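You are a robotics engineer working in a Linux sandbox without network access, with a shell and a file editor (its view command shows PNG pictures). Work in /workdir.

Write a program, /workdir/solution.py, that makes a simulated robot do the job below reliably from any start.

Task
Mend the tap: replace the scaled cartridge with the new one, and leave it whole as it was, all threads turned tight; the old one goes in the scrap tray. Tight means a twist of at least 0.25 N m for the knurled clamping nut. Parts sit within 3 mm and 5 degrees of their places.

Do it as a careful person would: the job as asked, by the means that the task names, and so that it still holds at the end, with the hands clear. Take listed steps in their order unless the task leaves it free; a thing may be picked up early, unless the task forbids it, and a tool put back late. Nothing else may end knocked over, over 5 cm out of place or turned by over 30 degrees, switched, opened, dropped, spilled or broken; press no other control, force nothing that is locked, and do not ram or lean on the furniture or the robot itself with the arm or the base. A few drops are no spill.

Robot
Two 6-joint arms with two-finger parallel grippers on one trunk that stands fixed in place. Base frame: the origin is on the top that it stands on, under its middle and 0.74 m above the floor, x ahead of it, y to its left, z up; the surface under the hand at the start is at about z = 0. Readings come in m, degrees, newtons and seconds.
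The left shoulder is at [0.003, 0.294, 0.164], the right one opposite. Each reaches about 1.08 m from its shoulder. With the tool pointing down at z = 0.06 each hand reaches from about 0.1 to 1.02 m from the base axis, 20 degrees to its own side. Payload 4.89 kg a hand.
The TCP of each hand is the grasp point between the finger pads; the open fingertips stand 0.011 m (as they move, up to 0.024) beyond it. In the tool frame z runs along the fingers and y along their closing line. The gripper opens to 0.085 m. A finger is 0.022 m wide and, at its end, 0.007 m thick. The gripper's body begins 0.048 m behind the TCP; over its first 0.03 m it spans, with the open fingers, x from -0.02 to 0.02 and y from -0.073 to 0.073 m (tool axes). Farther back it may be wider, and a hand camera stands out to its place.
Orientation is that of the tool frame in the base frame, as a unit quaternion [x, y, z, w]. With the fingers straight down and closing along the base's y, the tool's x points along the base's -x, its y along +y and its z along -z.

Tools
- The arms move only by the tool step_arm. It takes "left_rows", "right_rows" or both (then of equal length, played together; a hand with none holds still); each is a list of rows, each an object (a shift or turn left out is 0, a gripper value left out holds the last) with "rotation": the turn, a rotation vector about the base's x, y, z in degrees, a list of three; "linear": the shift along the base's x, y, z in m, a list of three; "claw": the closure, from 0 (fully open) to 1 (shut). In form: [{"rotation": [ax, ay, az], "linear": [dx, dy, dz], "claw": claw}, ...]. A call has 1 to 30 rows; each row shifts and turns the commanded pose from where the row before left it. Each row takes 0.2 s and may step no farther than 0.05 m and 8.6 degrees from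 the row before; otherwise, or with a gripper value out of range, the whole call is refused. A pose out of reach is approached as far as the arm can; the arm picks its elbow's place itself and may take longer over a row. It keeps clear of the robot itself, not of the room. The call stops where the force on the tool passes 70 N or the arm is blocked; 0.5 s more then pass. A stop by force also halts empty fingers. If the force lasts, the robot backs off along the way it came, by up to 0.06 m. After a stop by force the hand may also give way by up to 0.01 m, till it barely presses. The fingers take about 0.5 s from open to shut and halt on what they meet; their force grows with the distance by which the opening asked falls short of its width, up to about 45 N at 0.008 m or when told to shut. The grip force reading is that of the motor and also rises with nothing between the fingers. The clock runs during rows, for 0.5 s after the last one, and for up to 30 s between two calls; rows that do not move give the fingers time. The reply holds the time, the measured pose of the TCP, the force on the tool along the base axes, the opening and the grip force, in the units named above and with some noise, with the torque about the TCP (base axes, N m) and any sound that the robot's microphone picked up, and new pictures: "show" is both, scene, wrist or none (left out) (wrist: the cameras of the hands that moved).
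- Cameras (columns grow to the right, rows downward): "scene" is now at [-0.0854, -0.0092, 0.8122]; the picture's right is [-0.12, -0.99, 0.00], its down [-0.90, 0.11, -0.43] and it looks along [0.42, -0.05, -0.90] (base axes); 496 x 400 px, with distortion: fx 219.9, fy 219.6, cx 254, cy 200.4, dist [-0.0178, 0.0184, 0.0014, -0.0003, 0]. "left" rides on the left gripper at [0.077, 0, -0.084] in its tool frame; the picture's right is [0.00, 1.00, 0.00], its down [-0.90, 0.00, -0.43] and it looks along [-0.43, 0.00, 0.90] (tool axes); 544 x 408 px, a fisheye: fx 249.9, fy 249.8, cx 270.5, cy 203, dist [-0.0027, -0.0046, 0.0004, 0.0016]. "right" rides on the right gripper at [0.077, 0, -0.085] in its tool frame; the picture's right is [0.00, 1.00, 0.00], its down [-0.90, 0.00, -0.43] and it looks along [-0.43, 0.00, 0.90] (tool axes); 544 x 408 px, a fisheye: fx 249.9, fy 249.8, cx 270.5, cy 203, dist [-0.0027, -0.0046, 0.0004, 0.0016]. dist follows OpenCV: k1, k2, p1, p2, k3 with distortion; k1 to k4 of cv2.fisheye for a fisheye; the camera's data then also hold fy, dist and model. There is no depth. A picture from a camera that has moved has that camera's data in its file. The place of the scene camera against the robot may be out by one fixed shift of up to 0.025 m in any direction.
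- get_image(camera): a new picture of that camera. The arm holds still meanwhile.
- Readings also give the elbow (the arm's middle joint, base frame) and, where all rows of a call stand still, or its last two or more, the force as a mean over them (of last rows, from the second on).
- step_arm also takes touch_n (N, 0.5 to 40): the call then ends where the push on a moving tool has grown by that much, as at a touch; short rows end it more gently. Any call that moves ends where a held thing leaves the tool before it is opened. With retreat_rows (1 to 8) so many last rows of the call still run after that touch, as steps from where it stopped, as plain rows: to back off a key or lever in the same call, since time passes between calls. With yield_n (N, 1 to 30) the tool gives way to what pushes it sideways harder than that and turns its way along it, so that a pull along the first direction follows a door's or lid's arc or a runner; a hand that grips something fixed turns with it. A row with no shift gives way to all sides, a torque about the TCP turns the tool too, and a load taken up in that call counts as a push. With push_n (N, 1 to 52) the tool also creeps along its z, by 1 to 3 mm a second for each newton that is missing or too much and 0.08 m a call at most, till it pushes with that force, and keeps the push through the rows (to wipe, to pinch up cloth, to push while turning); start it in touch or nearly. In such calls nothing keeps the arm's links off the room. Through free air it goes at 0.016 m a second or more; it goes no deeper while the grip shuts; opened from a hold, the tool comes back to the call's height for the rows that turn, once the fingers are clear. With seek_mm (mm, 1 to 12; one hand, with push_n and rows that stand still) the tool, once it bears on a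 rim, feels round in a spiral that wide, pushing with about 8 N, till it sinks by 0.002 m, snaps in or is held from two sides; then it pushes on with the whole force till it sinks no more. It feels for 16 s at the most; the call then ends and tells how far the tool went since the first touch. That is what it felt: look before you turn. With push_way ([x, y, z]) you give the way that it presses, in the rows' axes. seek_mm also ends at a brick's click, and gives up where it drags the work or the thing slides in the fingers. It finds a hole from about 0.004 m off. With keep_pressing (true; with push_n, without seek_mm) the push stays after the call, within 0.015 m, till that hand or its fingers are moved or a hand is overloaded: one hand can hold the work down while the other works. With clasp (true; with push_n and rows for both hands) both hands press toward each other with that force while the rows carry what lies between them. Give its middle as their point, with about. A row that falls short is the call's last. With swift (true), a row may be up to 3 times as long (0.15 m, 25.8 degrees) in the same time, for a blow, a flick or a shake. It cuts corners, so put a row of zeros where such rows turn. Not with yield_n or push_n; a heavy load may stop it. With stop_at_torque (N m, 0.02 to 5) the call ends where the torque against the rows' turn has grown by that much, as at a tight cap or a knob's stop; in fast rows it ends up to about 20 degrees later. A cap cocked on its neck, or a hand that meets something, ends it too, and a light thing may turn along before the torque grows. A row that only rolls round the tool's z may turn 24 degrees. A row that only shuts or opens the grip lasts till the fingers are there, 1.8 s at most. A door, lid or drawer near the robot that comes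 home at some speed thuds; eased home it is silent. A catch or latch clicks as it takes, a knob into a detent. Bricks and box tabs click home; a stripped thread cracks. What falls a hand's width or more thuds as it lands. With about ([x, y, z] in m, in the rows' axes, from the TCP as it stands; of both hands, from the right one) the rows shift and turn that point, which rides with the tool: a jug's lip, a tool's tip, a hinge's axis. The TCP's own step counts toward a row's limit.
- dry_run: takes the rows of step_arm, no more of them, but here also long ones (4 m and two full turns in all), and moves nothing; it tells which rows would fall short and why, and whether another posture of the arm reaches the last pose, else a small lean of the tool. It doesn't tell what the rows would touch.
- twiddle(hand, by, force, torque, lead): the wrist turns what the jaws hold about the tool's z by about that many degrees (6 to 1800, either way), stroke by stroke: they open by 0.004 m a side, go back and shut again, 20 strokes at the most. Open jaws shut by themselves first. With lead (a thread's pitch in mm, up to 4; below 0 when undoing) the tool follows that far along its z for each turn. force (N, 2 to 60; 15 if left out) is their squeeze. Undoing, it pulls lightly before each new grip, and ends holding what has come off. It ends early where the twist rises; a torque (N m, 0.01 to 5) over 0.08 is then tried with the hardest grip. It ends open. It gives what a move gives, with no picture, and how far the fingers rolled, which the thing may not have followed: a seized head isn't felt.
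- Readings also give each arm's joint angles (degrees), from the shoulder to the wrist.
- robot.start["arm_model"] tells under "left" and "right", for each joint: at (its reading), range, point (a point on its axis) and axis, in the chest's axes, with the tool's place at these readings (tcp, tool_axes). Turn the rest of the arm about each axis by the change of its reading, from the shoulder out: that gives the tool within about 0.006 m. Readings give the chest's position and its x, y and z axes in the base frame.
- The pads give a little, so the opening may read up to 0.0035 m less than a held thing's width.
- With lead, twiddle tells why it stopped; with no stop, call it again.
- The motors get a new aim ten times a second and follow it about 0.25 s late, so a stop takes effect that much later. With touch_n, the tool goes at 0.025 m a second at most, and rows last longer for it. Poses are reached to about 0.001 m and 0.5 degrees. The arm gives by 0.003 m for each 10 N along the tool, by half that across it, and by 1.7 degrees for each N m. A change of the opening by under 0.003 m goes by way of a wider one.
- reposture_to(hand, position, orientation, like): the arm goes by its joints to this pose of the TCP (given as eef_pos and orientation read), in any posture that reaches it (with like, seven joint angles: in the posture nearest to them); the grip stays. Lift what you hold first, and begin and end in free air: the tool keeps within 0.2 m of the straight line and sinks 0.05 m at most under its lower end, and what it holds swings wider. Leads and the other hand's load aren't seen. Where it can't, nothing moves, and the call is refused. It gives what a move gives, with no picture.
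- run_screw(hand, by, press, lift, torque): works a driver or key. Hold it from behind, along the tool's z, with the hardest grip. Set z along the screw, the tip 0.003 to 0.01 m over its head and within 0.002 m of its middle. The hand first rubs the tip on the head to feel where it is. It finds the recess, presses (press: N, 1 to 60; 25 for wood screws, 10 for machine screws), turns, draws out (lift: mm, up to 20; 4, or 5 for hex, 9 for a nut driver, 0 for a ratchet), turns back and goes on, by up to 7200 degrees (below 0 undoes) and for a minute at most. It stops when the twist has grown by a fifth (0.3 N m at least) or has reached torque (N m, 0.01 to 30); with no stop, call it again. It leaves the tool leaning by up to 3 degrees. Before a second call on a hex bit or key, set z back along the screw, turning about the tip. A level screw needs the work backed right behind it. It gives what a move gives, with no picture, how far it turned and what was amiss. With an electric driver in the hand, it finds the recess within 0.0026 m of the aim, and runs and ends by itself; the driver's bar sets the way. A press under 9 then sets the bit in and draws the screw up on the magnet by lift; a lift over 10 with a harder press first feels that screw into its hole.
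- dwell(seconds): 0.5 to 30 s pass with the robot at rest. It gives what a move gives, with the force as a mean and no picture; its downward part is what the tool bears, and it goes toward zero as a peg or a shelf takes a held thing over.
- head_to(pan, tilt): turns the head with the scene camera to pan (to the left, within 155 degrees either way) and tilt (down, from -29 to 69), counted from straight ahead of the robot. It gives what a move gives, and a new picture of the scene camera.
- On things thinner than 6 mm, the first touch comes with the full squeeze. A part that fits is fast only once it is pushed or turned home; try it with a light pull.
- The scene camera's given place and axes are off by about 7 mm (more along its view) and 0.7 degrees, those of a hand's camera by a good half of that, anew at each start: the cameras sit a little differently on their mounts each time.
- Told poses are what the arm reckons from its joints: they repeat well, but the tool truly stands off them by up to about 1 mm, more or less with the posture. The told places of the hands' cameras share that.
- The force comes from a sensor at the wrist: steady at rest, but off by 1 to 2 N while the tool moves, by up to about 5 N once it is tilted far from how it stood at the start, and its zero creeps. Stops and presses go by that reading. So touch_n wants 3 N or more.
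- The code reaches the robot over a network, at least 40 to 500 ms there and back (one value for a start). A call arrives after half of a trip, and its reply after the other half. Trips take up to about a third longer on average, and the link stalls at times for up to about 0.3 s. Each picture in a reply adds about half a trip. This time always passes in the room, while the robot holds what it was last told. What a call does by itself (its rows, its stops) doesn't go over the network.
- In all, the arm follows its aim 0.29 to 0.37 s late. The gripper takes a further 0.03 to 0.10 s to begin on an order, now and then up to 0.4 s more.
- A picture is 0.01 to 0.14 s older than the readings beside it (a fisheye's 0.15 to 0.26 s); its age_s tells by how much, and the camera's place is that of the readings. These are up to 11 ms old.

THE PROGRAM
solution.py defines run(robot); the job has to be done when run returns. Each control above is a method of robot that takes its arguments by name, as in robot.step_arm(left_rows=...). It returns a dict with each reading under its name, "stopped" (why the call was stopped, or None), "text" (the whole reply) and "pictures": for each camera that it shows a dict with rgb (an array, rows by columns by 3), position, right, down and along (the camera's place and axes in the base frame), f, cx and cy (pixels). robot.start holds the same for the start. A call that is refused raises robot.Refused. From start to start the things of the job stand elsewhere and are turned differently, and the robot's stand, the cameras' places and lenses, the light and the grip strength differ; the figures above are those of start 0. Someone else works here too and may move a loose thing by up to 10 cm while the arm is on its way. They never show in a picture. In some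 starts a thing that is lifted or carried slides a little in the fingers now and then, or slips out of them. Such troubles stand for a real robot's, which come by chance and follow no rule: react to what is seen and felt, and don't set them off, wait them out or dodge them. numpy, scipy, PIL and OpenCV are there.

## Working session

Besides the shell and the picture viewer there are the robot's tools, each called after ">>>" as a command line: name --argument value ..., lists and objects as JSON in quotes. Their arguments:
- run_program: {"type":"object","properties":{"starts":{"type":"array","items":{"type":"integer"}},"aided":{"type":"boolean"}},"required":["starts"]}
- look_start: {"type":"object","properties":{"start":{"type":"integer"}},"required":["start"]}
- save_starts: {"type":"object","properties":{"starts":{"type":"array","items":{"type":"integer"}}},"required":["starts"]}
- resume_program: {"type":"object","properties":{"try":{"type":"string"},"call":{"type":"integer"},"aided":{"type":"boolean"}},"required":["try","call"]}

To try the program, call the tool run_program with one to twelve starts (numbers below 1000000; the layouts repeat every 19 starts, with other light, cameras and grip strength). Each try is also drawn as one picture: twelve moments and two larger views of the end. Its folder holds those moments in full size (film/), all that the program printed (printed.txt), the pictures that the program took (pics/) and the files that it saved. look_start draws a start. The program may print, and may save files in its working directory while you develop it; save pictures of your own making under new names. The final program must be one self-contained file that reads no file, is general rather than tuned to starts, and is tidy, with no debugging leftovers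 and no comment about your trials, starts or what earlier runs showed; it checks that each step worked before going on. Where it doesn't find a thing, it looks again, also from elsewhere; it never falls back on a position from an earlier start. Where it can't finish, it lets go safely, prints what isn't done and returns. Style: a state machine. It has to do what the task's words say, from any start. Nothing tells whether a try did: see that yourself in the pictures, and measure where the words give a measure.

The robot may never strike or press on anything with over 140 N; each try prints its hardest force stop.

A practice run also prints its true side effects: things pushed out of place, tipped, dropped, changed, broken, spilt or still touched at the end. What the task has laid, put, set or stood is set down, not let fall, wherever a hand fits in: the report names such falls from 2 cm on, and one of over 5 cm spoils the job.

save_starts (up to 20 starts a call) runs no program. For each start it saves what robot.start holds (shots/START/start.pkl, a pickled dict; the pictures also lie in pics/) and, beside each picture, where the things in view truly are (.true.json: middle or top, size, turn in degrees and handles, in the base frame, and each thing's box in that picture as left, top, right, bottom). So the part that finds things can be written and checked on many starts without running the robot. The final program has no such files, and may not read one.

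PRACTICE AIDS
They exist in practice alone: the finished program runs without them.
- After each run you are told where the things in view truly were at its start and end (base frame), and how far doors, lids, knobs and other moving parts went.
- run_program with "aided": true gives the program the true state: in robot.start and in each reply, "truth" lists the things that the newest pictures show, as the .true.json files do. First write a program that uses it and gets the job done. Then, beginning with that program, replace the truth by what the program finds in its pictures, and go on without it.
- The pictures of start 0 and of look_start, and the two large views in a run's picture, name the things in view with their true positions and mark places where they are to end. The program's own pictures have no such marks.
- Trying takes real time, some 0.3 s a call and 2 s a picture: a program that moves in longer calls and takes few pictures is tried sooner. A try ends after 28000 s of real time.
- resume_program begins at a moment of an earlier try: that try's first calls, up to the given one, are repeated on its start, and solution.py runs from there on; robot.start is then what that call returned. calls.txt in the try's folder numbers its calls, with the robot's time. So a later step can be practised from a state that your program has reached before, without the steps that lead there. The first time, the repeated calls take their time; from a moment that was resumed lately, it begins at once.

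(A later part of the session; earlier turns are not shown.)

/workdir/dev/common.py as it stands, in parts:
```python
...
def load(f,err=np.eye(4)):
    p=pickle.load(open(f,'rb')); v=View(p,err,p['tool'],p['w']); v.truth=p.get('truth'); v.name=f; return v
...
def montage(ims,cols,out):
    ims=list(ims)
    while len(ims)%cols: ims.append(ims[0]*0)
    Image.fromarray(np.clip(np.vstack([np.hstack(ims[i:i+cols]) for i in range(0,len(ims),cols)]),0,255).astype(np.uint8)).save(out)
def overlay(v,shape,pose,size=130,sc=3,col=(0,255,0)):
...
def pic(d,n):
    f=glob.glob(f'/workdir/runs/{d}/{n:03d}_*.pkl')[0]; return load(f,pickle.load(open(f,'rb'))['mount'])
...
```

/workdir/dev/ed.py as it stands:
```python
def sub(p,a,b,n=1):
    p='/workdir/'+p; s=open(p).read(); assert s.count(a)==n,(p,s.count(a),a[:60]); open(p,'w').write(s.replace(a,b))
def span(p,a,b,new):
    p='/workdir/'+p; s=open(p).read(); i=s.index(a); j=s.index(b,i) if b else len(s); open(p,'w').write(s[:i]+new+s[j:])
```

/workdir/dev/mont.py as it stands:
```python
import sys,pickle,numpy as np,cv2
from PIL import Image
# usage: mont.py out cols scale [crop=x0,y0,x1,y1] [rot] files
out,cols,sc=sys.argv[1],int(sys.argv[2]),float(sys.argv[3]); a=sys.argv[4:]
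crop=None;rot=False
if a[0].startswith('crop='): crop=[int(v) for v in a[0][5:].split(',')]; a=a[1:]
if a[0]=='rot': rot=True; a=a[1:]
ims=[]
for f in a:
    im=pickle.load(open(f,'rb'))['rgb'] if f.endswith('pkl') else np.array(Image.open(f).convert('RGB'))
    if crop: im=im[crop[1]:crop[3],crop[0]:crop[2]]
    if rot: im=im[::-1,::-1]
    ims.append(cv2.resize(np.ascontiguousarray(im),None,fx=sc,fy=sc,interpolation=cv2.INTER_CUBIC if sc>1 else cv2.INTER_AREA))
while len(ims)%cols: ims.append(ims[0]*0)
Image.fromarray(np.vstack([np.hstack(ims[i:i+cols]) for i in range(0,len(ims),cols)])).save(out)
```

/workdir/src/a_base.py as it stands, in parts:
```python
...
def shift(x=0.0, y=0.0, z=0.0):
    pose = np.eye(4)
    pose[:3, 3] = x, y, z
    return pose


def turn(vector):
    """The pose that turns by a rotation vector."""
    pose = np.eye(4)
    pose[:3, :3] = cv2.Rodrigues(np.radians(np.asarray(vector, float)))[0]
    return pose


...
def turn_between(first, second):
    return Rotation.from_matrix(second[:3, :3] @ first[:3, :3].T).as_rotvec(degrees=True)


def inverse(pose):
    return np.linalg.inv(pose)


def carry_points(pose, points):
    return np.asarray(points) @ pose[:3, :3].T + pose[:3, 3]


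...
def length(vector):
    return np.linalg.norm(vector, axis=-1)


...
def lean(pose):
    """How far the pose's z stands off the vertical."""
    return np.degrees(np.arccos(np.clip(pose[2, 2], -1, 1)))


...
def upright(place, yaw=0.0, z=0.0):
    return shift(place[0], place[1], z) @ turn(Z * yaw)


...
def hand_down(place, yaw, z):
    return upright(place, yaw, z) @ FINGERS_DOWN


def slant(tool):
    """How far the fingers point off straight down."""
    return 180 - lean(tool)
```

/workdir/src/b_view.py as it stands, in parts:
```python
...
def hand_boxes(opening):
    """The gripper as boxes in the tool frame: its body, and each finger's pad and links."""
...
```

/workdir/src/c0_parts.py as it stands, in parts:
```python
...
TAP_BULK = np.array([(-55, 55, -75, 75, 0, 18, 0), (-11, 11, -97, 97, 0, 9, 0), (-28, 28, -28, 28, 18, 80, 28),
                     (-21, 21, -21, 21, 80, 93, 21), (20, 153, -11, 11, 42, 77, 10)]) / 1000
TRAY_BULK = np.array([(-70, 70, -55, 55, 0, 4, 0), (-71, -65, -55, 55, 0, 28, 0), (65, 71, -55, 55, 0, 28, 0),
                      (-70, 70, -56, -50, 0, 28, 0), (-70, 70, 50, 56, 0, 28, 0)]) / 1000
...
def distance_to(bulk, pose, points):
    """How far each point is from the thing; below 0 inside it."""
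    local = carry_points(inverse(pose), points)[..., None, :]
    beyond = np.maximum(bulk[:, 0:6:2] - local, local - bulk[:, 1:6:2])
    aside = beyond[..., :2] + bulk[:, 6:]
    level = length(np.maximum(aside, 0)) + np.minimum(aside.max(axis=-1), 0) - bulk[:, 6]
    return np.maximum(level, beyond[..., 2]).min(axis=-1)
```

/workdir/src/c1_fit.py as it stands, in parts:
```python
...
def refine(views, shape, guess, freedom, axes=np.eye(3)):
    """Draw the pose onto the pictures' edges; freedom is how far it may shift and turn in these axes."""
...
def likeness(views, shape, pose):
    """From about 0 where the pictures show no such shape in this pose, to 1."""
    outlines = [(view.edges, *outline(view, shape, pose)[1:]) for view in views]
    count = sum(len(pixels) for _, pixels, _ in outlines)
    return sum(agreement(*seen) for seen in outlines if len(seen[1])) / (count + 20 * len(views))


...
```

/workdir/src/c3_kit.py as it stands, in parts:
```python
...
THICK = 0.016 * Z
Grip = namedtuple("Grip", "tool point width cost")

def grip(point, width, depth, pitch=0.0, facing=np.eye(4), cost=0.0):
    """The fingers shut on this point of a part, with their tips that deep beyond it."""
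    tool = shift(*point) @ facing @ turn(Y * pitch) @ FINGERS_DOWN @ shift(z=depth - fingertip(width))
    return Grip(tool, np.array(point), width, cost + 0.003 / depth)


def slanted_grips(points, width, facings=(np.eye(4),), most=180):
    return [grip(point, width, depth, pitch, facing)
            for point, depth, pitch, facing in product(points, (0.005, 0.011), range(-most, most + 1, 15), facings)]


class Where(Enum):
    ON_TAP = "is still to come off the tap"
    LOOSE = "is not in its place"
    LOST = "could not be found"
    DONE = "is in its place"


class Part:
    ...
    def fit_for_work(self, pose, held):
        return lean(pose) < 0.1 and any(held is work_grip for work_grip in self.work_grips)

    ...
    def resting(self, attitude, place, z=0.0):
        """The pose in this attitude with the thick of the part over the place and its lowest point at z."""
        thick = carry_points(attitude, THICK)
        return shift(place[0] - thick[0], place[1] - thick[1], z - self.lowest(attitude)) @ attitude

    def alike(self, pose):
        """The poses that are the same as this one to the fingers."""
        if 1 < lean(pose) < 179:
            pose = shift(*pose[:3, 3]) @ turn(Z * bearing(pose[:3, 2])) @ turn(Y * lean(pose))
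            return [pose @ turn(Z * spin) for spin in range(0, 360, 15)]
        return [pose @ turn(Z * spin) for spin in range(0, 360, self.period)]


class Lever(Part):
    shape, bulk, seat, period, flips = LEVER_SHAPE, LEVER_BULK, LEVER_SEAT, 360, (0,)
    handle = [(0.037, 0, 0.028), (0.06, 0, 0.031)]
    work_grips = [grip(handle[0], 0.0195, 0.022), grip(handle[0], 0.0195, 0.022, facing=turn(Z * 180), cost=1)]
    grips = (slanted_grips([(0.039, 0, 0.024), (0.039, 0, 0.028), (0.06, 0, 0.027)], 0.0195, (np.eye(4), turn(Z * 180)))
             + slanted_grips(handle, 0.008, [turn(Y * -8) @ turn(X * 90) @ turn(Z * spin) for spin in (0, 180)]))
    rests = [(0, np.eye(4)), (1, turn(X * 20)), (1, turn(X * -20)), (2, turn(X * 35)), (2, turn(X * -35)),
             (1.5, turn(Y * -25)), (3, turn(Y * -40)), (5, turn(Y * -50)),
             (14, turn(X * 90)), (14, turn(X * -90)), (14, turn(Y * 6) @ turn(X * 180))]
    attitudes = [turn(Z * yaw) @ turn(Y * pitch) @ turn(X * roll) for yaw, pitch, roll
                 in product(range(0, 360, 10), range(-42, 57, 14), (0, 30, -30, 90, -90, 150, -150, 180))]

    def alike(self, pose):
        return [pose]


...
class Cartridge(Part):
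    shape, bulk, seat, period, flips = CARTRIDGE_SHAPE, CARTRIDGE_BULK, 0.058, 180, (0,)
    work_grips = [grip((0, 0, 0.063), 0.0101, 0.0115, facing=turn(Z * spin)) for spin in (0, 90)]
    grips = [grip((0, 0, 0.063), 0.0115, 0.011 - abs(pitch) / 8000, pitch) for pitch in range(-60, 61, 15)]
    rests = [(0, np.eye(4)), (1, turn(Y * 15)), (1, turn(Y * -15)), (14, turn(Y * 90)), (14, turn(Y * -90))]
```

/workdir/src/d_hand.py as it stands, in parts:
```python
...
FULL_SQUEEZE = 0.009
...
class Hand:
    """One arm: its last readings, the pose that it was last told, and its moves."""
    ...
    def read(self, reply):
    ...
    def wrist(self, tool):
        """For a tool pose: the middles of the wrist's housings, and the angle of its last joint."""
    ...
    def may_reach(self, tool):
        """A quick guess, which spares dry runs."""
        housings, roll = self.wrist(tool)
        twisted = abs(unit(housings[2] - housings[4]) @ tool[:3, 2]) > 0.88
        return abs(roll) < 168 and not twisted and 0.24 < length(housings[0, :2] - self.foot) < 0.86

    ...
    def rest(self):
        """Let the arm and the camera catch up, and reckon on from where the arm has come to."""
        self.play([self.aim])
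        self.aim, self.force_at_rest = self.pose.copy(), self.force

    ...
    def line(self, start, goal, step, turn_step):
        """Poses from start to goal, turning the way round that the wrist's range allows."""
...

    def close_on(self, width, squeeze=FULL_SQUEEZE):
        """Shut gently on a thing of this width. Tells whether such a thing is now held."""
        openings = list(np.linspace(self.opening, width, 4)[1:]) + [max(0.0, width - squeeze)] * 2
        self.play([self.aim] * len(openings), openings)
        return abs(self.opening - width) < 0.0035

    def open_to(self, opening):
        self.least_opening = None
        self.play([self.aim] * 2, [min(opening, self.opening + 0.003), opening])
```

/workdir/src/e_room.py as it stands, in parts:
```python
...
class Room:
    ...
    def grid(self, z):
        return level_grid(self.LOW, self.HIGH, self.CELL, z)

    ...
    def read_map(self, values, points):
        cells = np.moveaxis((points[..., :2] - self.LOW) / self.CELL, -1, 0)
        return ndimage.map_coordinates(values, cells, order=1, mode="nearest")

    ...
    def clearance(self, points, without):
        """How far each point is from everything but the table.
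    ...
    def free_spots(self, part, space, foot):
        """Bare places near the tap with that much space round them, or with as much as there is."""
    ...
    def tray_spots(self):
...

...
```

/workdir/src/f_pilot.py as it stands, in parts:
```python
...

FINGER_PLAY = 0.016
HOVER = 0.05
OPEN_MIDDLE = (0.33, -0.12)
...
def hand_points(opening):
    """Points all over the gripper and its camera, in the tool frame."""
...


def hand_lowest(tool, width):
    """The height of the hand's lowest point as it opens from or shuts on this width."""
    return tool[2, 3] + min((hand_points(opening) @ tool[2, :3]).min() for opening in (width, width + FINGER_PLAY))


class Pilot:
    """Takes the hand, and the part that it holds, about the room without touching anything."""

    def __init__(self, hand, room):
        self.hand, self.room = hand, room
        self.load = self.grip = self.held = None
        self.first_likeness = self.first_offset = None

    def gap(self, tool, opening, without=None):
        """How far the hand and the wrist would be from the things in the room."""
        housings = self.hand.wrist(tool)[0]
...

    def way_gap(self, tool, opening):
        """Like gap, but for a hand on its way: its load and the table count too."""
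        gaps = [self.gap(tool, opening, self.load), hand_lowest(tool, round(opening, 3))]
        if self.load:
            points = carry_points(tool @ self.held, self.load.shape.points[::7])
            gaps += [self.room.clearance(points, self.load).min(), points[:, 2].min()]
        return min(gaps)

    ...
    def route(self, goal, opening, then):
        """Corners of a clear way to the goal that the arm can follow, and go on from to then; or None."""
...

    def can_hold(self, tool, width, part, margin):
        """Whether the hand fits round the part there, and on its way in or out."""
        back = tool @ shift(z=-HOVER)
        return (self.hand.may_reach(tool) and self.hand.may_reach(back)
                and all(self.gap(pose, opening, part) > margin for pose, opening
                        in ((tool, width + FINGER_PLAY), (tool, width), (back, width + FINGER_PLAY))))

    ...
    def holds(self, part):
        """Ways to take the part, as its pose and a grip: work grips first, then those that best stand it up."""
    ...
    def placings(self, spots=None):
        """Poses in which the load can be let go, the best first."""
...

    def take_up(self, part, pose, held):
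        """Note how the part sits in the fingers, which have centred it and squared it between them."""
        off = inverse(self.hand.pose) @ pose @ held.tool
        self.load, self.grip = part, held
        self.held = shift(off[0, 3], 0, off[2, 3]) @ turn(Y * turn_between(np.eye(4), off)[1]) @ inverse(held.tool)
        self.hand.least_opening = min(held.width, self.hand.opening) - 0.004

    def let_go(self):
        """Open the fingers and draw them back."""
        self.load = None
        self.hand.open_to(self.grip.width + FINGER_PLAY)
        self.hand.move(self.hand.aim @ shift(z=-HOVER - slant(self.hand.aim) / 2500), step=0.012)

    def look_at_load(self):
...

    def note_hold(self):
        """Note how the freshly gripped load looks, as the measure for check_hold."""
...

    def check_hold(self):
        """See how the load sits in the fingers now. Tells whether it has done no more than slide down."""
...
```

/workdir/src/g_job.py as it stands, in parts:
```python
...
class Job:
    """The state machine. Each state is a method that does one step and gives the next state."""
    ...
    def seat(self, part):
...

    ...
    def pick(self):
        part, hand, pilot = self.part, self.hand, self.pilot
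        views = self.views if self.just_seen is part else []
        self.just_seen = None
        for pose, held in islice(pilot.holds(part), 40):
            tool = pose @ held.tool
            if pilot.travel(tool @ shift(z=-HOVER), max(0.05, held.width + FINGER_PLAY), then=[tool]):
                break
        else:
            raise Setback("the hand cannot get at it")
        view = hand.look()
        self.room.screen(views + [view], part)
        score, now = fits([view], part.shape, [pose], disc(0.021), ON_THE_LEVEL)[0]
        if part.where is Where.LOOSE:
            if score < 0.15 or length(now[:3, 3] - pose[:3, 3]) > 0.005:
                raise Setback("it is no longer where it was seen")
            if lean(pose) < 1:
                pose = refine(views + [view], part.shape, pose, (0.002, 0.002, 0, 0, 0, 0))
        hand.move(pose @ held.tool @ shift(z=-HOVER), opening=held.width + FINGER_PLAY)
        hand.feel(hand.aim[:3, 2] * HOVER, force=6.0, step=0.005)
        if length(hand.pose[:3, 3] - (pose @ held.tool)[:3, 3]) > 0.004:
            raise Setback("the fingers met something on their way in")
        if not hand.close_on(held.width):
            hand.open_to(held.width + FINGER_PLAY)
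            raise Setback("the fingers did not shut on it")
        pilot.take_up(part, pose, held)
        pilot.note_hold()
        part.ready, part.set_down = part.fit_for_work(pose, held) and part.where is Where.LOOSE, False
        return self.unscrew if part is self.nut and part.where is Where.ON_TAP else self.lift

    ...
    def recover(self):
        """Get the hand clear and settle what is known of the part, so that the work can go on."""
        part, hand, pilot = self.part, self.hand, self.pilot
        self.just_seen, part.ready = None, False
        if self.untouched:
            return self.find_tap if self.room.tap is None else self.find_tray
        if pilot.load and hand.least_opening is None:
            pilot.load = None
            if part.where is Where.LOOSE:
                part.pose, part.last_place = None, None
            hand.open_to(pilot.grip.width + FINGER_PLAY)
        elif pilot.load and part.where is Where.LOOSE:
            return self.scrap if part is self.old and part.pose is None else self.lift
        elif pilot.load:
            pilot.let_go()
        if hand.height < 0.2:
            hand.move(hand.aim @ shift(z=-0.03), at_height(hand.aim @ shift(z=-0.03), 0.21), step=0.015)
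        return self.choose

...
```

```bash
cd /workdir && python3 dev/mont.py v1.png 3 1.0 runs/022_start0/04[234]_*.pkl runs/022_start14/04[56]_*.pkl runs/022_start8/076_*.pkl; for s in 6 14 16 109 112 115 5 7 9 10; do echo == $s; awk '/^FIT cover/{f=1} /^INSPECT cover/{f=0} f' runs/022_start$s/log.txt | grep -E "feel True|lower|pop|let_go" | cut -c1-130; done
```

```text
== 6
    feel True t592.7 p[ 283.9 -100.4  101.4] r-5 s0 f[-0.3 -2.4  0.3] mz-0.02 w56.8 heard: snap stopped in row 18
    lower None proud 0.2 at [-0.4 -0.7 80.4] y30.0 l0.1
    let_go t601.0 p[ 284.  -100.4  101.4] r-5 s0 f[-1.4 -1.9  5.2] mz-0.04 w56.8 
== 14
    feel True t509.1 p[285.1   0.2 102. ] r-0 s0 f[-0.2  2.   0.1] mz0.02 w56.8 heard: snap stopped in row 17
    lower None proud -0.1 at [-0.   0.2 80.1] y45.1 l0.2
    let_go t516.0 p[285.    0.1 102.2] r-0 s0 f[-1.5 -1.1  5. ] mz0.05 w56.8 
== 16
    feel True t485.9 p[235.1 -49.7 101.7] r-0 s0 f[ 1.   1.5 -2.7] mz0.04 w56.4 heard: snap stopped in row 17
    lower None proud 0.0 at [-0.2  0.  80.2] y44.9 l0.3
    let_go t492.6 p[235.  -49.7 101.6] r-0 s0 f[-1.5 -0.2  4.6] mz0.02 w56.4 
== 109
    feel True t465.6 p[285.2  -0.2 101.1] r-1 s0 f[ 0.8  0.5 -1.5] mz0.02 w56.7 heard: snap stopped in row 17
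    lower None proud 0.1 at [-0.2  0.3 80.3] y44.9 l0.3
    let_go t472.3 p[285.2  -0.2 101.1] r-1 s0 f[-1.1 -1.8  5.4] mz0.02 w56.7 
== 112
    feel True t487.2 p[235.   -0.2 101.9] r-5 s0 f[ 0.9  0.  -0.7] mz0.0 w56.4 heard: snap stopped in row 18
    lower None proud -0.1 at [ 0.  -0.1 80.1] y45.0 l0.0
    let_go t493.9 p[234.9  -0.2 101.9] r-5 s0 f[-0.4 -2.   5.4] mz0.01 w56.4 
== 115
    feel True t585.0 p[ 430.4 -369.6   39.3] r-43 s45 f[-0.4 -0.7  3.2] mz0.05 w56.9 stopped in row 6 
    let_go t585.0 p[ 430.4 -369.6   39.3] r-43 s45 f[-0.4 -0.7  3.2] mz0.05 w56.9 stopped in row 6 
    feel True t627.6 p[ 608.2 -337.9   24.4] r136 s45 f[-0.1 -1.3  2.4] mz0.09 w56.9 stopped in row 8 
    let_go t627.6 p[ 608.2 -337.9   24.4] r136 s45 f[-0.1 -1.3  2.4] mz0.09 w56.9 stopped in row 8 
    feel True t672.8 p[ 284.8 -100.   100.8] r-5 s0 f[-1.9 -1.3 -1.4] mz0.01 w56.9 heard: snap stopped in row 18
    lower None proud -0.4 at [-0.2 -0.2 79.8] y30.1 l0.1
    let_go t680.3 p[ 284.8 -100.   100.8] r-5 s0 f[-0.4 -1.5  5.2] mz-0.05 w56.4 
== 5
    feel True t457.9 p[ 235.1 -100.5  101. ] r6 s0 f[ 0.7 -3.1  0.3] mz-0.09 w56.8 heard: snap stopped in row 17
    lower None proud -0.5 at [ 0.1 -0.1 79.7] y45.1 l0.2
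    let_go t464.6 p[ 235.1 -100.5  101. ] r5 s0 f[-1.  -3.3  6.6] mz0.05 w56.8 
== 7
    feel True t466.7 p[ 284.4 -100.3  101.4] r-5 s0 f[-0.6 -1.2 -0.8] mz-0.02 w56.8 heard: snap stopped in row 18
    lower None proud -0.2 at [-0.1 -0.5 80. ] y30.3 l0.2
    let_go t473.4 p[ 284.4 -100.3  101.4] r-5 s0 f[-1.5 -1.2  3.5] mz-0.02 w56.8 
== 9
    feel True t553.0 p[ 285.5 -100.   101.2] r-5 s0 f[-0.7 -0.7 -0.9] mz-0.04 w56.8 heard: snap stopped in row 18
    lower None proud 0.1 at [ 0.7 -0.1 80.3] y30.3 l0.3
    let_go t560.8 p[ 285.5 -100.   101.1] r-5 s0 f[-2.  -3.9  4. ] mz-0.05 w56.8 
== 10
    feel True t462.9 p[ 285.4 -100.   101.6] r-4 s0 f[-1.   0.3  0.5] mz0.01 w56.3 heard: snap stopped in row 17
    lower None proud -0.3 at [-0.   0.2 79.9] y30.2 l0.2
    let_go t469.6 p[285.4 -99.9 101.5] r-4 s0 f[-1.5 -3.8  6.3] mz-0.08 w56.3 
```

View /workdir/v1.png

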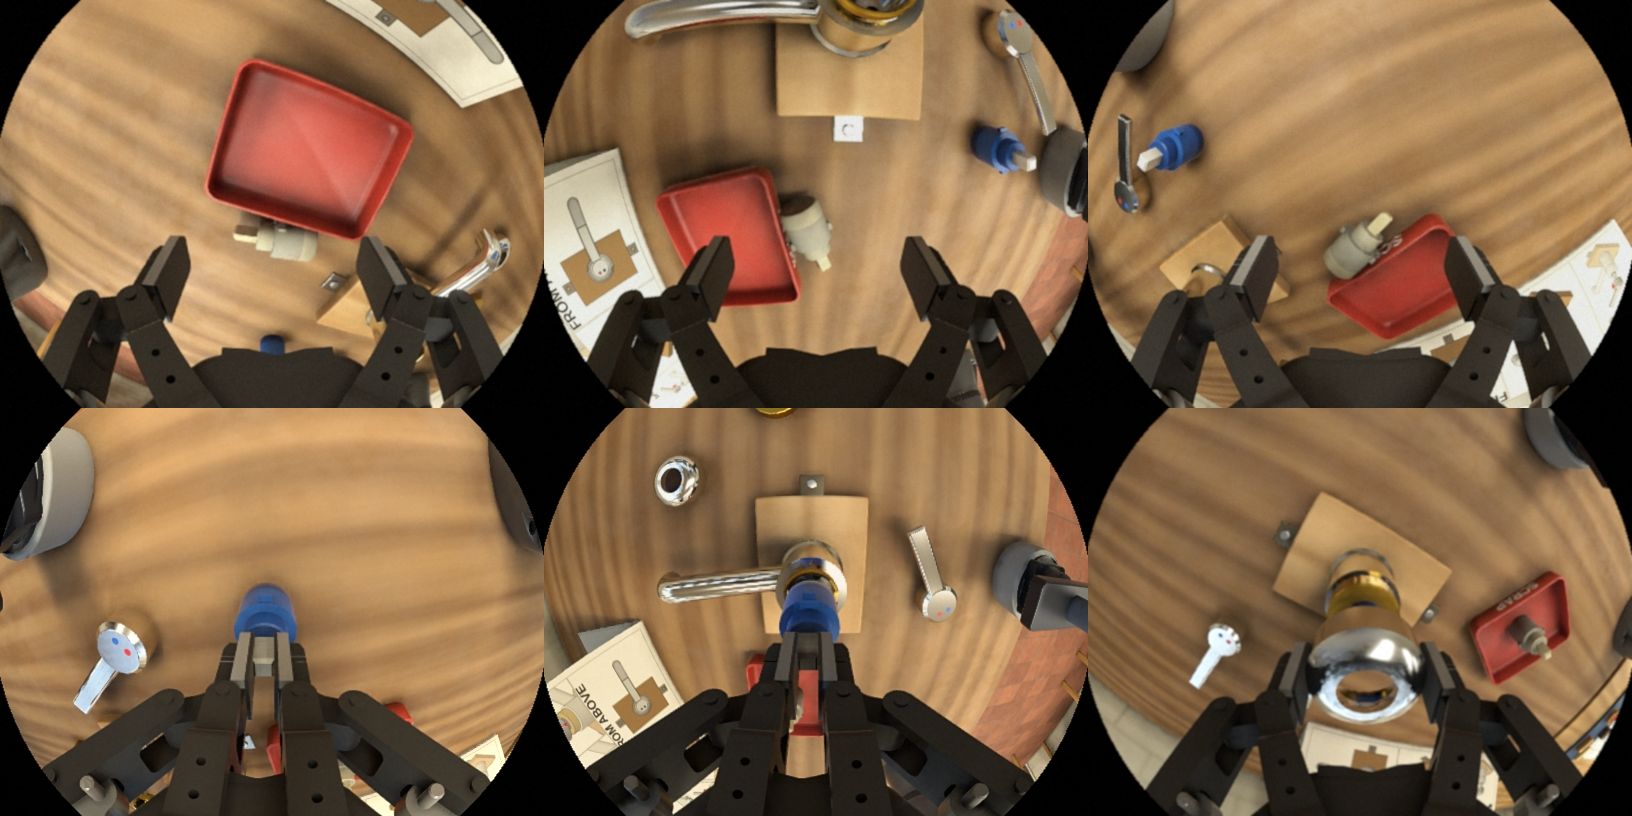

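```bash
cd /workdir
cat > dev/fake.py <<'E'
from common import *
class FakeRobot:
    class Refused(Exception): pass
    def __init__(s): s.start=pickle.load(open('/workdir/shots/100/start.pkl','rb'))
Hand.can_follow=lambda s,poses: all(s.may_reach(p) for p in poses[-3:])
def world(d):
    J=Job(FakeRobot()); R=J.room
    R.open_table,R.bare,R.tap,R.tray,J.hand.mount_error=pickle.load(open(d+'/room.pk','rb'))
    g=R.grid(0); R.far_edge,R.right_edge=g[R.open_table>0.02,0].max(),g[R.open_table>0.02,1].min()
    return J
E
cat > dev/t22.py <<'E'
from fake import *
seed=int(sys.argv[1]); rng=np.random.default_rng(seed); ds=sorted(glob.glob('/workdir/runs/022_*')); out=[]
for i in range(int(sys.argv[2])):
    d=ds[rng.integers(len(ds))]; J=world(d); R=J.room; P=J.pilot
    order=[J.lever,J.cover,J.nut,J.old,J.new]; k=rng.integers(5); part=order[k]
    for q in order[k+1:4]: q.pose=J.seat(q)
    att={0:[np.eye(4),np.eye(4),turn(Y*6)@turn(X*180),turn(X*90)],1:[np.eye(4),turn(Y*180)],2:[np.eye(4),turn(Y*180)]}.get(k,[np.eye(4),turn(Y*90),turn(Y*90)])
    a=rng.integers(len(att)); A=turn(Z*rng.uniform(0,360))@att[a]
    def free(p): return R.clearance(carry_points(part.resting(A,p),part.shape.points[::5]),part).min()>0.0005
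    while True:
        goal=R.tray[:2,3] if part is J.old else R.tap[:2,3]+0.18*turn(Z*rng.uniform(0,360))[:2,0]
        p=R.tap[:2,3]+rng.uniform(0,1)*(goal-R.tap[:2,3])+rng.normal(0,.03,2)
        if free(p): break
    w=turn(Z*rng.uniform(0,360))[:2,0]*0.002
    for _ in range(rng.integers(80)):
        if not free(p+w): break
        p=p+w
    part.pose=part.resting(A,p); part.where=Where.LOOSE; t=time.time()
    J.hand.aim=hand_down((.3,-.1),0,.25); J.hand.pose=J.hand.aim.copy()
    res='nohold'; info=''
    for pose,held,*esc in islice(P.holds(part),40):
        tool=pose@held.tool; res='noroute'
        if P.route(tool@shift(z=-HOVER),max(0.05,held.width+FINGER_PLAY),[tool]):
            J.hand.pose=tool; J.hand.opening=held.width; P.take_up(part,pose,held); res='ok'
            way=esc[0] if esc else Z*0.025
            info=f'w{held.width*1000:.0f} s{slant(tool):.0f} gap{P.gap(tool,held.width+FINGER_PLAY,part)*1000:.0f}'
            J.hand.aim=shift(*way)@tool; keep=part.pose; part.pose=None; res='noplace'
            for q in islice(P.placings(R.tray_spots() if part is J.old else None),30):
                c=P.route(shift(z=.04 if part is J.old else .015)@q@inverse(P.held),held.width,[])
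                if c:
                    res='ok'; info+=f' lean{lean(q):.0f}'
                    ps=J.hand.line(tool,J.hand.aim,.005,10)+J.hand.line(J.hand.aim,c[0],.005,10)
                    if min(P.way_gap(x,held.width) for x in ps)<min(-0.002,P.way_gap(tool,held.width)-.001): res='lifthit'
                    break
            part.pose=keep
            break
    out.append((d,k,part.pose,res))
    if res!='ok': print(d[-8:],part.name,a,(p*1000).round(),'rel tap',((p-R.tap[:2,3])*1000).round(),'open',round(float(R.read_map(R.open_table,p[None])[0])*1000),'tray',round(float(distance_to(TRAY_BULK,R.tray,np.append(p,.01)))*1000),res,info,f'{time.time()-t:.0f}s',flush=True)
from collections import Counter; print(Counter(o[3] for o in out)); pickle.dump(out,open(f'syn{seed}.pkl','wb'))
E
cd dev; (timeout 550 python3 t22.py 0 150 > o0.txt 2>&1 & timeout 550 python3 t22.py 1 150 > o1.txt 2>&1; wait); cat o0.txt o1.txt | sort -k2,2
```

```text
Counter({'ok': 111, 'nohold': 31, 'lifthit': 8})
Counter({'ok': 120, 'nohold': 25, 'lifthit': 5})
2_start5 clamping nut 1 [ 334. -136.] rel tap [ 99. -35.] open 160 tray 257 lifthit w49 s60 gap7 lean90 1s
2_start9 clamping nut 0 [382. -97.] rel tap [97.  3.] open 125 tray 238 nohold  2s
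start112 clamping nut 0 [316.  38.] rel tap [81. 38.] open 138 tray 206 nohold  2s
start115 clamping nut 0 [ 365. -133.] rel tap [ 81. -34.] open 99 tray 247 nohold  2s
2_start0 cover 0 [431. -72.] rel tap [146.  28.] open 121 tray 97 lifthit w56 s15 gap15 lean0 1s
2_start5 cover 0 [ 319. -115.] rel tap [ 84. -15.] open 162 tray 232 nohold  2s
2_start6 cover 1 [368. -96.] rel tap [84.  4.] open 127 tray 266 lifthit w56 s0 gap5 lean180 5s
2_start7 cover 0 [ 425. -106.] rel tap [140.  -6.] open 193 tray 253 lifthit w56 s30 gap10 lean0 1s
2_start8 cover 1 [ 369. -109.] rel tap [84. -9.] open 178 tray 169 nohold  5s
2_start8 cover 1 [369. -79.] rel tap [84. 22.] open 165 tray 145 nohold  5s
2_start9 cover 0 [ 376. -123.] rel tap [ 91. -23.] open 141 tray 265 nohold  2s
_start14 cover 1 [434.  15.] rel tap [149.  16.] open 122 tray 114 lifthit w56 s45 gap8 lean90 1s
start109 cover 1 [369.  -2.] rel tap [84. -1.] open 187 tray 111 lifthit w56 s0 gap5 lean180 5s
start109 cover 1 [381.   1.] rel tap [96.  1.] open 175 tray 108 lifthit w56 s0 gap2 lean180 4s
start112 cover 0 [328.  -6.] rel tap [93. -6.] open 134 tray 250 nohold  2s
start115 cover 0 [370. -77.] rel tap [85. 23.] open 93 tray 191 nohold  2s
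start115 cover 1 [370. -48.] rel tap [85. 52.] open 100 tray 162 nohold  5s
2_start5 lever 1 [ 393. -117.] rel tap [158. -16.] open 102 tray 264 lifthit w20 s0 gap8 lean0 1s
2_start5 lever 2 [ 235. -224.] rel tap [   0. -124.] open 192 tray 313 nohold  1s
2_start5 lever 2 [ 77. -98.] rel tap [-158.    2.] open 75 tray 225 nohold  1s
2_start5 lever 3 [ 309. -159.] rel tap [ 74. -59.] open 193 tray 268 nohold  1s
2_start6 lever 1 [388. -21.] rel tap [103.  78.] open 102 tray 205 lifthit w20 s0 gap10 lean0 1s
2_start6 lever 2 [296.  -8.] rel tap [12. 91.] open 191 tray 167 nohold  1s
2_start8 lever 0 [ 434. -190.] rel tap [149. -89.] open 181 tray 272 lifthit w20 s0 gap12 lean0 1s
2_start8 lever 0 [365. -88.] rel tap [80. 12.] open 172 tray 150 nohold  1s
2_start9 lever 1 [ 57. -46.] rel tap [-228.   54.] open 27 tray 318 nohold  1s
2_start9 lever 1 [413. -71.] rel tap [128.  29.] open 88 tray 210 lifthit w20 s15 gap12 lean0 1s
start109 lever 0 [483. -63.] rel tap [198. -62.] open 153 tray 203 lifthit w20 s0 gap14 lean0 1s
start109 lever 0 [520.  38.] rel tap [235.  38.] open 47 tray 161 nohold  1s
2_start0 new cartridge 1 [171.   7.] rel tap [-113.  107.] open 122 tray 170 nohold  0s
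2_start0 new cartridge 2 [414.   2.] rel tap [129. 102.] open 102 tray 21 nohold  0s
2_start5 new cartridge 1 [ 155. -129.] rel tap [-80. -28.] open 152 tray 222 nohold  0s
2_start6 new cartridge 1 [ 375. -214.] rel tap [  91. -114.] open 138 tray 382 nohold  0s
2_start6 new cartridge 1 [ 417. -148.] rel tap [133. -49.] open 78 tray 333 nohold  0s
2_start6 new cartridge 2 [ 214. -185.] rel tap [-70. -86.] open 209 tray 344 nohold  0s
2_start7 new cartridge 0 [ 128. -268.] rel tap [-156. -168.] open 95 tray 455 nohold  0s
2_start7 new cartridge 1 [195. -11.] rel tap [-90.  89.] open 145 tray 204 nohold  0s
2_start7 new cartridge 2 [ 313. -228.] rel tap [  28. -128.] open 245 tray 367 nohold  0s
2_start8 new cartridge 1 [500. -55.] rel tap [216.  45.] open 36 tray 241 nohold  0s
2_start8 new cartridge 2 [ 365. -100.] rel tap [80.  0.] open 177 tray 159 nohold  0s
2_start8 new cartridge 2 [446. 178.] rel tap [162. 279.] open 49 tray 134 nohold  0s
2_start9 new cartridge 1 [ 245. -357.] rel tap [ -40. -257.] open 125 tray 511 nohold  0s
2_start9 new cartridge 2 [ 210. -193.] rel tap [-75. -93.] open 202 tray 357 nohold  0s
_start10 new cartridge 1 [104. -11.] rel tap [-181.   90.] open 49 tray 190 nohold  0s
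_start10 new cartridge 2 [348.  11.] rel tap [ 63. 111.] open 184 tray 94 nohold  0s
start109 new cartridge 0 [404.  24.] rel tap [119.  24.] open 145 tray 90 nohold  0s
start109 new cartridge 2 [172. 148.] rel tap [-113.  148.] open 180 tray 92 nohold  0s
start115 new cartridge 1 [ 401. -122.] rel tap [116. -22.] open 62 tray 240 lifthit w12 s45 gap7 lean0 0s
start115 new cartridge 1 [249.  34.] rel tap [-36. 134.] open 201 tray 91 nohold  0s
start115 new cartridge 2 [ 206. -111.] rel tap [-79. -11.] open 185 tray 240 nohold  0s
start115 new cartridge 2 [206. -33.] rel tap [-79.  67.] open 159 tray 163 nohold  0s
2_start0 scaled cartridge 1 [358. -11.] rel tap [74. 89.] open 158 tray 22 nohold  0s
2_start0 scaled cartridge 1 [374. -48.] rel tap [89. 52.] open 157 tray 61 nohold  0s
2_start0 scaled cartridge 2 [314.  51.] rel tap [ 29. 151.] open 196 tray 22 nohold  0s
2_start5 scaled cartridge 1 [221.  13.] rel tap [-14. 114.] open 172 tray 76 nohold  0s
2_start5 scaled cartridge 2 [236.  44.] rel tap [  1. 144.] open 191 tray 53 nohold  0s
2_start5 scaled cartridge 2 [270.  92.] rel tap [ 35. 193.] open 185 tray 23 nohold  0s
2_start5 scaled cartridge 2 [375.  -3.] rel tap [140.  97.] open 80 tray 153 nohold  0s
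2_start6 scaled cartridge 2 [254.   4.] rel tap [-30. 104.] open 205 tray 155 nohold  0s
2_start6 scaled cartridge 2 [269. 106.] rel tap [-16. 206.] open 213 tray 53 nohold  0s
2_start8 scaled cartridge 1 [196. -20.] rel tap [-89.  80.] open 141 tray 76 nohold  0s
2_start9 scaled cartridge 2 [337. 126.] rel tap [ 52. 226.] open 158 tray 21 nohold  0s
_start10 scaled cartridge 1 [312.  57.] rel tap [ 27. 158.] open 227 tray 41 nohold  0s
_start16 scaled cartridge 1 [178.  46.] rel tap [-57.  96.] open 133 tray 138 nohold  0s
_start16 scaled cartridge 1 [378.  59.] rel tap [143. 109.] open 146 tray 195 nohold  0s
start109 scaled cartridge 1 [71. -2.] rel tap [-214.   -2.] open 21 tray 223 nohold  0s
start109 scaled cartridge 2 [398.  65.] rel tap [113.  66.] open 133 tray 50 nohold  0s
start115 scaled cartridge 2 [263.  49.] rel tap [-22. 149.] open 218 tray 74 nohold  0s
start115 scaled cartridge 2 [376.   2.] rel tap [ 91. 102.] open 108 tray 113 nohold  0s
```

```bash
cd /workdir && python3 - <<'E'
exec(open('dev/ed.py').read())
sub('src/c3_kit.py','''Grip = namedtuple("Grip", "tool point width cost")''','''FINGER_PLAY = 0.016
Grip = namedtuple("Grip", "tool point width opening cost")''')
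sub('src/c3_kit.py','return Grip(tool, np.array(point), width, cost + 0.003 / depth)','return Grip(tool, np.array(point), width, width + FINGER_PLAY, cost + 0.003 / depth)')
span('src/c3_kit.py','def slanted_grips','class Where','''def slanted_grips(points, width, pitches=range(-180, 180, 15), facings=(np.eye(4),), cost=0.0):
    return [grip(point, width, depth, pitch, facing, cost)
            for point, depth, pitch, facing in product(points, (0.005, 0.011), pitches, facings)]


def spins(*angles):
    return [turn(Z * angle) for angle in angles]


''')
sub('src/c3_kit.py','any(held is work_grip for','any(held.tool is work_grip.tool for')
span('src/c3_kit.py','    handle = [','    rests = [(0, np.eye(4)), (1, turn(X','''    work_grips = [grip((0.037, 0, 0.028), 0.0195, 0.022, 0, facing, cost) for cost, facing in enumerate(spins(0, 180))]
    handle = [(0.039, 0, 0.028), (0.06, 0, 0.031), (0.084, 0, 0.034)]
    grips = (slanted_grips(handle + [(0.039, 0, 0.024), (0.06, 0, 0.027)], 0.0195, facings=spins(0, 180))
             + slanted_grips(handle, 0.008, facings=[turn(Y * -8) @ turn(X * 90) @ spin for spin in spins(0, 180)])
             + slanted_grips([(0, 0, 0.012)], 0.046, (0, 30, 60, 120, 150, 180), spins(*range(0, 360, 30)), cost=4))
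''')
span('src/c3_kit.py','    work_grips = [grip((0, 0, 0.063)','    rests = [(0, np.eye(4)), (1, turn(Y * 15)), (1, turn(Y * -15)), (14','''    work_grips = [grip((0, 0, 0.063), 0.0101, 0.0115, 0, facing) for facing in spins(0, 90)]
    grips = ([grip((0, 0, 0.063), 0.0115, 0.011 - abs(pitch) / 8000, pitch, facing)
              for pitch, facing in product(range(-60, 61, 15), spins(0, 90))]
             + slanted_grips([(0, 0, 0.013)], 0.035, (-75, -60, 60, 75, -90, 90), spins(0, 90), cost=1)
             + slanted_grips([(0, 0, 0.063)], 0.0115, (-90, 90), cost=1)
             + slanted_grips([(0, 0, 0.0345)], 0.069, (90,), [turn(X * 90), turn(X * -90)], cost=1))
''')
sub('src/c0_parts.py','(20, 153, -11, 11, 42, 77, 10)]) / 1000','(20, 153, -11, 11, 44, 77, 10),\n                     (131, 153, -11, 11, 34, 50, 10)]) / 1000')
sub('src/d_hand.py','''        openings = list(np.linspace(self.opening, width, 4)[1:]) + [max(0.0, width - squeeze)] * 2''','''        count = max(2, round((self.opening - width) / 0.004))
        openings = list(np.linspace(self.opening, width, count)[1:]) + [max(0.0, width - FULL_SQUEEZE)] * 2''')
sub('src/d_hand.py','def close_on(self, width, squeeze=FULL_SQUEEZE):','def close_on(self, width):')
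sub('src/f_pilot.py','FINGER_PLAY = 0.016\n','')
span('src/f_pilot.py','def hand_lowest','class Pilot','''def hand_lowest(tool, *openings):
    """The height of the hand's lowest point at any of these openings."""
    return tool[2, 3] + min((hand_points(round(opening, 3)) @ tool[2, :3]).min() for opening in openings)


''')
sub('src/f_pilot.py','hand_lowest(tool, round(opening, 3))]','hand_lowest(tool, opening)]')
span('src/f_pilot.py','    def can_hold','    def take_up','''    def can_hold(self, tool, held, part, margin):
        """Whether the hand fits round the part there, and on its way in or out."""
        near, back = (tool @ shift(z=-way) for way in (HOVER / 2, HOVER))
        stages = ((tool, held.opening), (tool, held.width), (near, held.opening), (back, held.opening))
        return (self.hand.may_reach(tool) and self.hand.may_reach(back)
                and all(self.gap(pose, opening, part) > margin for pose, opening in stages))

    def rests(self, part, tool, width):
        """The rests, with their costs, that a hand at this pose in the part's frame can leave it in."""
        rests = []
        for cost, attitude in part.rests:
            laid = part.resting(attitude, (0, 0)) @ tool
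            if slant(laid) < 86 and hand_lowest(laid, width, width + FINGER_PLAY) > 0.0005:
                rests.append((cost + (slant(laid) / 45) ** 2, cost >= part.PASSING_REST, attitude))
        return sorted(rests, key=lambda rest: rest[0])

    def holds(self, part):
        """Ways to take the part, as its pose and a grip: work grips first, then those that best stand it up."""
        poses, roll, ways = part.alike(part.pose), self.hand.wrist(self.hand.aim)[1], []
        for held in part.work_grips + part.grips:
            local = carry_points(inverse(held.tool), part.shape.points)[:, None]
            low, high = np.moveaxis(hand_boxes(held.width + 0.005), 1, 0)
            rests = self.rests(part, held.tool, held.width)
            if not rests or np.all((local > low) & (local < high), axis=2).any():
                continue
            narrow = held._replace(opening=held.width + 0.007)
            for pose in poses:
                tool = pose @ held.tool
                cost = (held.cost + rests[0][0] + (slant(tool) / 45) ** 2 - 10 * part.fit_for_work(pose, held)
                        + abs(self.hand.wrist(tool)[1] - roll) / 1000)
                ways += [(cost + more, margin, pose, way) for more, margin, way
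                         in ((0, 0.012, held), (0.7, 0.005, held), (2, 0.001, held), (3, 0.0005, narrow))
                         if slant(tool) < 76 and hand_lowest(tool, way.width, way.opening) > 0.001]
        for _, margin, pose, held in sorted(ways, key=lambda way: way[0]):
            if self.can_hold(pose @ held.tool, held, part, margin):
                yield pose, held

    def way_out(self):
        """The shift along the table that frees the hand and its load from whatever is above them."""
        start = shift(z=0.003) @ self.hand.aim
        least = min(0.002, self.way_gap(start, self.grip.width) - 0.001)
        ways = [reach * spin[:3, 0] for reach in (0.03, 0.06, 0.09, 0.12) for spin in spins(*range(0, 360, 15))]
        for way in [np.zeros(3)] + ways:
            stages = [*np.linspace(way + 0.1 * Z, way, 11), *np.linspace(way, 0, 11)]
            if all(self.way_gap(shift(*stage) @ start, self.grip.width) > least for stage in stages):
                return way
        return np.zeros(3)

    def placings(self, spots=None):
        """Poses in which the load can be let go, the best first."""
        part, hand, tool = self.load, self.hand, inverse(self.held)
        roll = hand.wrist(hand.aim)[1]
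        for cost, passing, attitude in self.rests(part, tool, self.grip.width):
            for spot in spots or self.room.free_spots(part, 0.16 if cost > 0.5 else 0.09, hand.foot):
                poses = [part.resting(spin @ attitude, spot, spot[2]) for spin in spins(*range(0, 360, 15))]
                for pose in sorted(poses, key=lambda pose: abs(hand.wrist(pose @ tool)[1] - 0.7 * roll)):
                    opposite = shift(*spot) @ turn(Z * 180) @ shift(*-spot) @ pose @ tool
                    beside = self.room.clearance(carry_points(pose, part.shape.points[::7]) + 0.02 * Z, part).min()
                    if (beside > (0.008 if spots else 0.035)
                            and self.can_hold(pose @ tool, self.grip, part, 0.003 if spots else 0.008)
                            and (spots or not passing
                                 or any(self.can_hold(opposite @ half, self.grip, part, 0.015) for half in spins(0, 180)))):
                        yield pose

''')
sub('src/f_pilot.py','self.load, self.grip = part, held\n','self.load, self.grip = part, held._replace(opening=held.width + FINGER_PLAY)\n')
sub('src/f_pilot.py','self.hand.open_to(self.grip.width + FINGER_PLAY)','self.hand.open_to(self.grip.opening)')
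s=open('src/g_job.py').read().replace('held.width + FINGER_PLAY','held.opening').replace('pilot.grip.width + FINGER_PLAY','pilot.grip.opening'); open('src/g_job.py','w').write(s)
s=open('dev/t22.py').read().replace('held.width+FINGER_PLAY','held.opening').replace("way=esc[0] if esc else Z*0.025","J.hand.aim=tool; tool=shift(*P.way_out())@shift(z=.003)@tool; way=Z*0.025"); open('dev/t22.py','w').write(s)
E
cd dev; time (timeout 570 python3 t22.py 0 150 > o0.txt 2>&1 & timeout 570 python3 t22.py 1 150 > o1.txt 2>&1; wait); cat o0.txt o1.txt | sort -k2,2
```

```text
Counter({'ok': 136, 'nohold': 9, 'noplace': 3, 'lifthit': 2})
Counter({'ok': 142, 'nohold': 4, 'noplace': 3, 'lifthit': 1})
2_start9 clamping nut 0 [382. -97.] rel tap [97.  3.] open 125 tray 238 nohold  3s
start112 clamping nut 0 [316.  38.] rel tap [81. 38.] open 138 tray 206 nohold  3s
start115 clamping nut 0 [ 365. -133.] rel tap [ 81. -34.] open 99 tray 247 nohold  3s
2_start5 cover 0 [ 319. -115.] rel tap [ 84. -15.] open 162 tray 232 nohold  3s
2_start6 cover 1 [368. -96.] rel tap [84.  4.] open 127 tray 266 lifthit w56 s0 gap5 lean180 7s
2_start8 cover 1 [ 369. -109.] rel tap [84. -9.] open 178 tray 169 nohold  6s
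2_start8 cover 1 [369. -79.] rel tap [84. 22.] open 165 tray 145 nohold  7s
2_start9 cover 0 [ 376. -123.] rel tap [ 91. -23.] open 141 tray 265 nohold  3s
start109 cover 1 [381.   1.] rel tap [96.  1.] open 175 tray 108 lifthit w56 s0 gap2 lean180 7s
start112 cover 0 [328.  -6.] rel tap [93. -6.] open 134 tray 250 nohold  3s
start115 cover 0 [370. -77.] rel tap [85. 23.] open 93 tray 191 nohold  3s
start115 cover 1 [370. -48.] rel tap [85. 52.] open 100 tray 162 nohold  7s
2_start5 lever 3 [ 309. -159.] rel tap [ 74. -59.] open 193 tray 268 lifthit w8 s45 gap5 lean25 3s
2_start9 lever 1 [ 57. -46.] rel tap [-228.   54.] open 27 tray 318 nohold  3s
start109 new cartridge 0 [404.  24.] rel tap [119.  24.] open 145 tray 90 nohold  0s
2_start0 scaled cartridge 1 [358. -11.] rel tap [74. 89.] open 158 tray 22 nohold  1s
2_start0 scaled cartridge 1 [374. -48.] rel tap [89. 52.] open 157 tray 61 noplace w69 s15 gap2 1s
2_start0 scaled cartridge 2 [314.  51.] rel tap [ 29. 151.] open 196 tray 22 noplace w69 s0 gap1 1s
2_start5 scaled cartridge 2 [236.  44.] rel tap [  1. 144.] open 191 tray 53 noplace w35 s30 gap23 1s
2_start5 scaled cartridge 2 [270.  92.] rel tap [ 35. 193.] open 185 tray 23 noplace w69 s0 gap13 1s
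2_start6 scaled cartridge 1 [378.  80.] rel tap [ 93. 180.] open 107 tray 118 noplace w35 s30 gap21 1s
start115 scaled cartridge 2 [376.   2.] rel tap [ 91. 102.] open 108 tray 113 noplace w35 s30 gap15 1s
real	3m18.964s
user	6m11.413s
sys	0m0.968s
```

```bash
cd /workdir/dev && cat > t23.py <<'E'
from fake import *
import common
J=world('/workdir/runs/022_start14'); P=J.pilot; H=J.hand
def at(n):
    v=pic('022_start14',n); H.pose=v.tool; H.opening=.01; H.look=lambda:v; return v
v=at(45); pose=upright((.1404,.1451),-103.4)
pose,held=min(((p,g) for p in J.new.alike(pose) for g in J.new.work_grips),key=lambda x:length(turn_between(x[0]@x[1].tool,H.pose)))
P.take_up(J.new,pose,held); P.note_hold(); print(P.first_likeness)
v=at(46); vs,shape,tool=P.look_at_load(); before=tool@P.held@P.first_offset
for s in np.arange(-.016,.007,.002):
    q=shift(z=s)@before; r=refine(vs,shape,q,(0,0,.004,0,0,0)); r2=refine(vs,shape,q,(.0005,.0005,.004,1,1,0),tool[:3,:3]); print(round(s*1000),round(likeness(vs,shape,q),2),round((r-before)[2,3]*1000,1),round(likeness(vs,shape,r),2),round((r2-before)[2,3]*1000,1),round(likeness(vs,shape,r2),2),round(lean(r2),1))
h=P.held; P.check_hold()
montage([overlay(v,shape,q,100,5) for q in (shift(z=-1)@before@shift(z=1),shift(z=-.004)@before,tool@P.held@P.first_offset)],3,'/workdir/v1.png')
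E
python3 t23.py
```

```text
0.50906134
-16 0.21 -16.7 0.21 -16.6 0.28 0.4
-14 0.19 -16.7 0.21 -16.4 0.28 0.5
-12 0.17 -16.6 0.21 -16.2 0.28 0.6
-10 0.17 -4.5 0.38 -5.0 0.46 0.3
-8 0.21 -4.5 0.38 -4.9 0.46 0.3
-6 0.31 -4.5 0.38 -4.8 0.46 0.3
-4 0.37 -4.5 0.38 -4.7 0.46 0.3
-2 0.28 -4.4 0.38 -4.7 0.46 0.3
0 0.29 -4.4 0.38 -4.6 0.46 0.3
2 0.3 -4.4 0.38 -4.5 0.46 0.3
4 0.25 0.6 0.3 5.3 0.31 1.5
6 0.26 6.5 0.26 6.4 0.32 1.7
```

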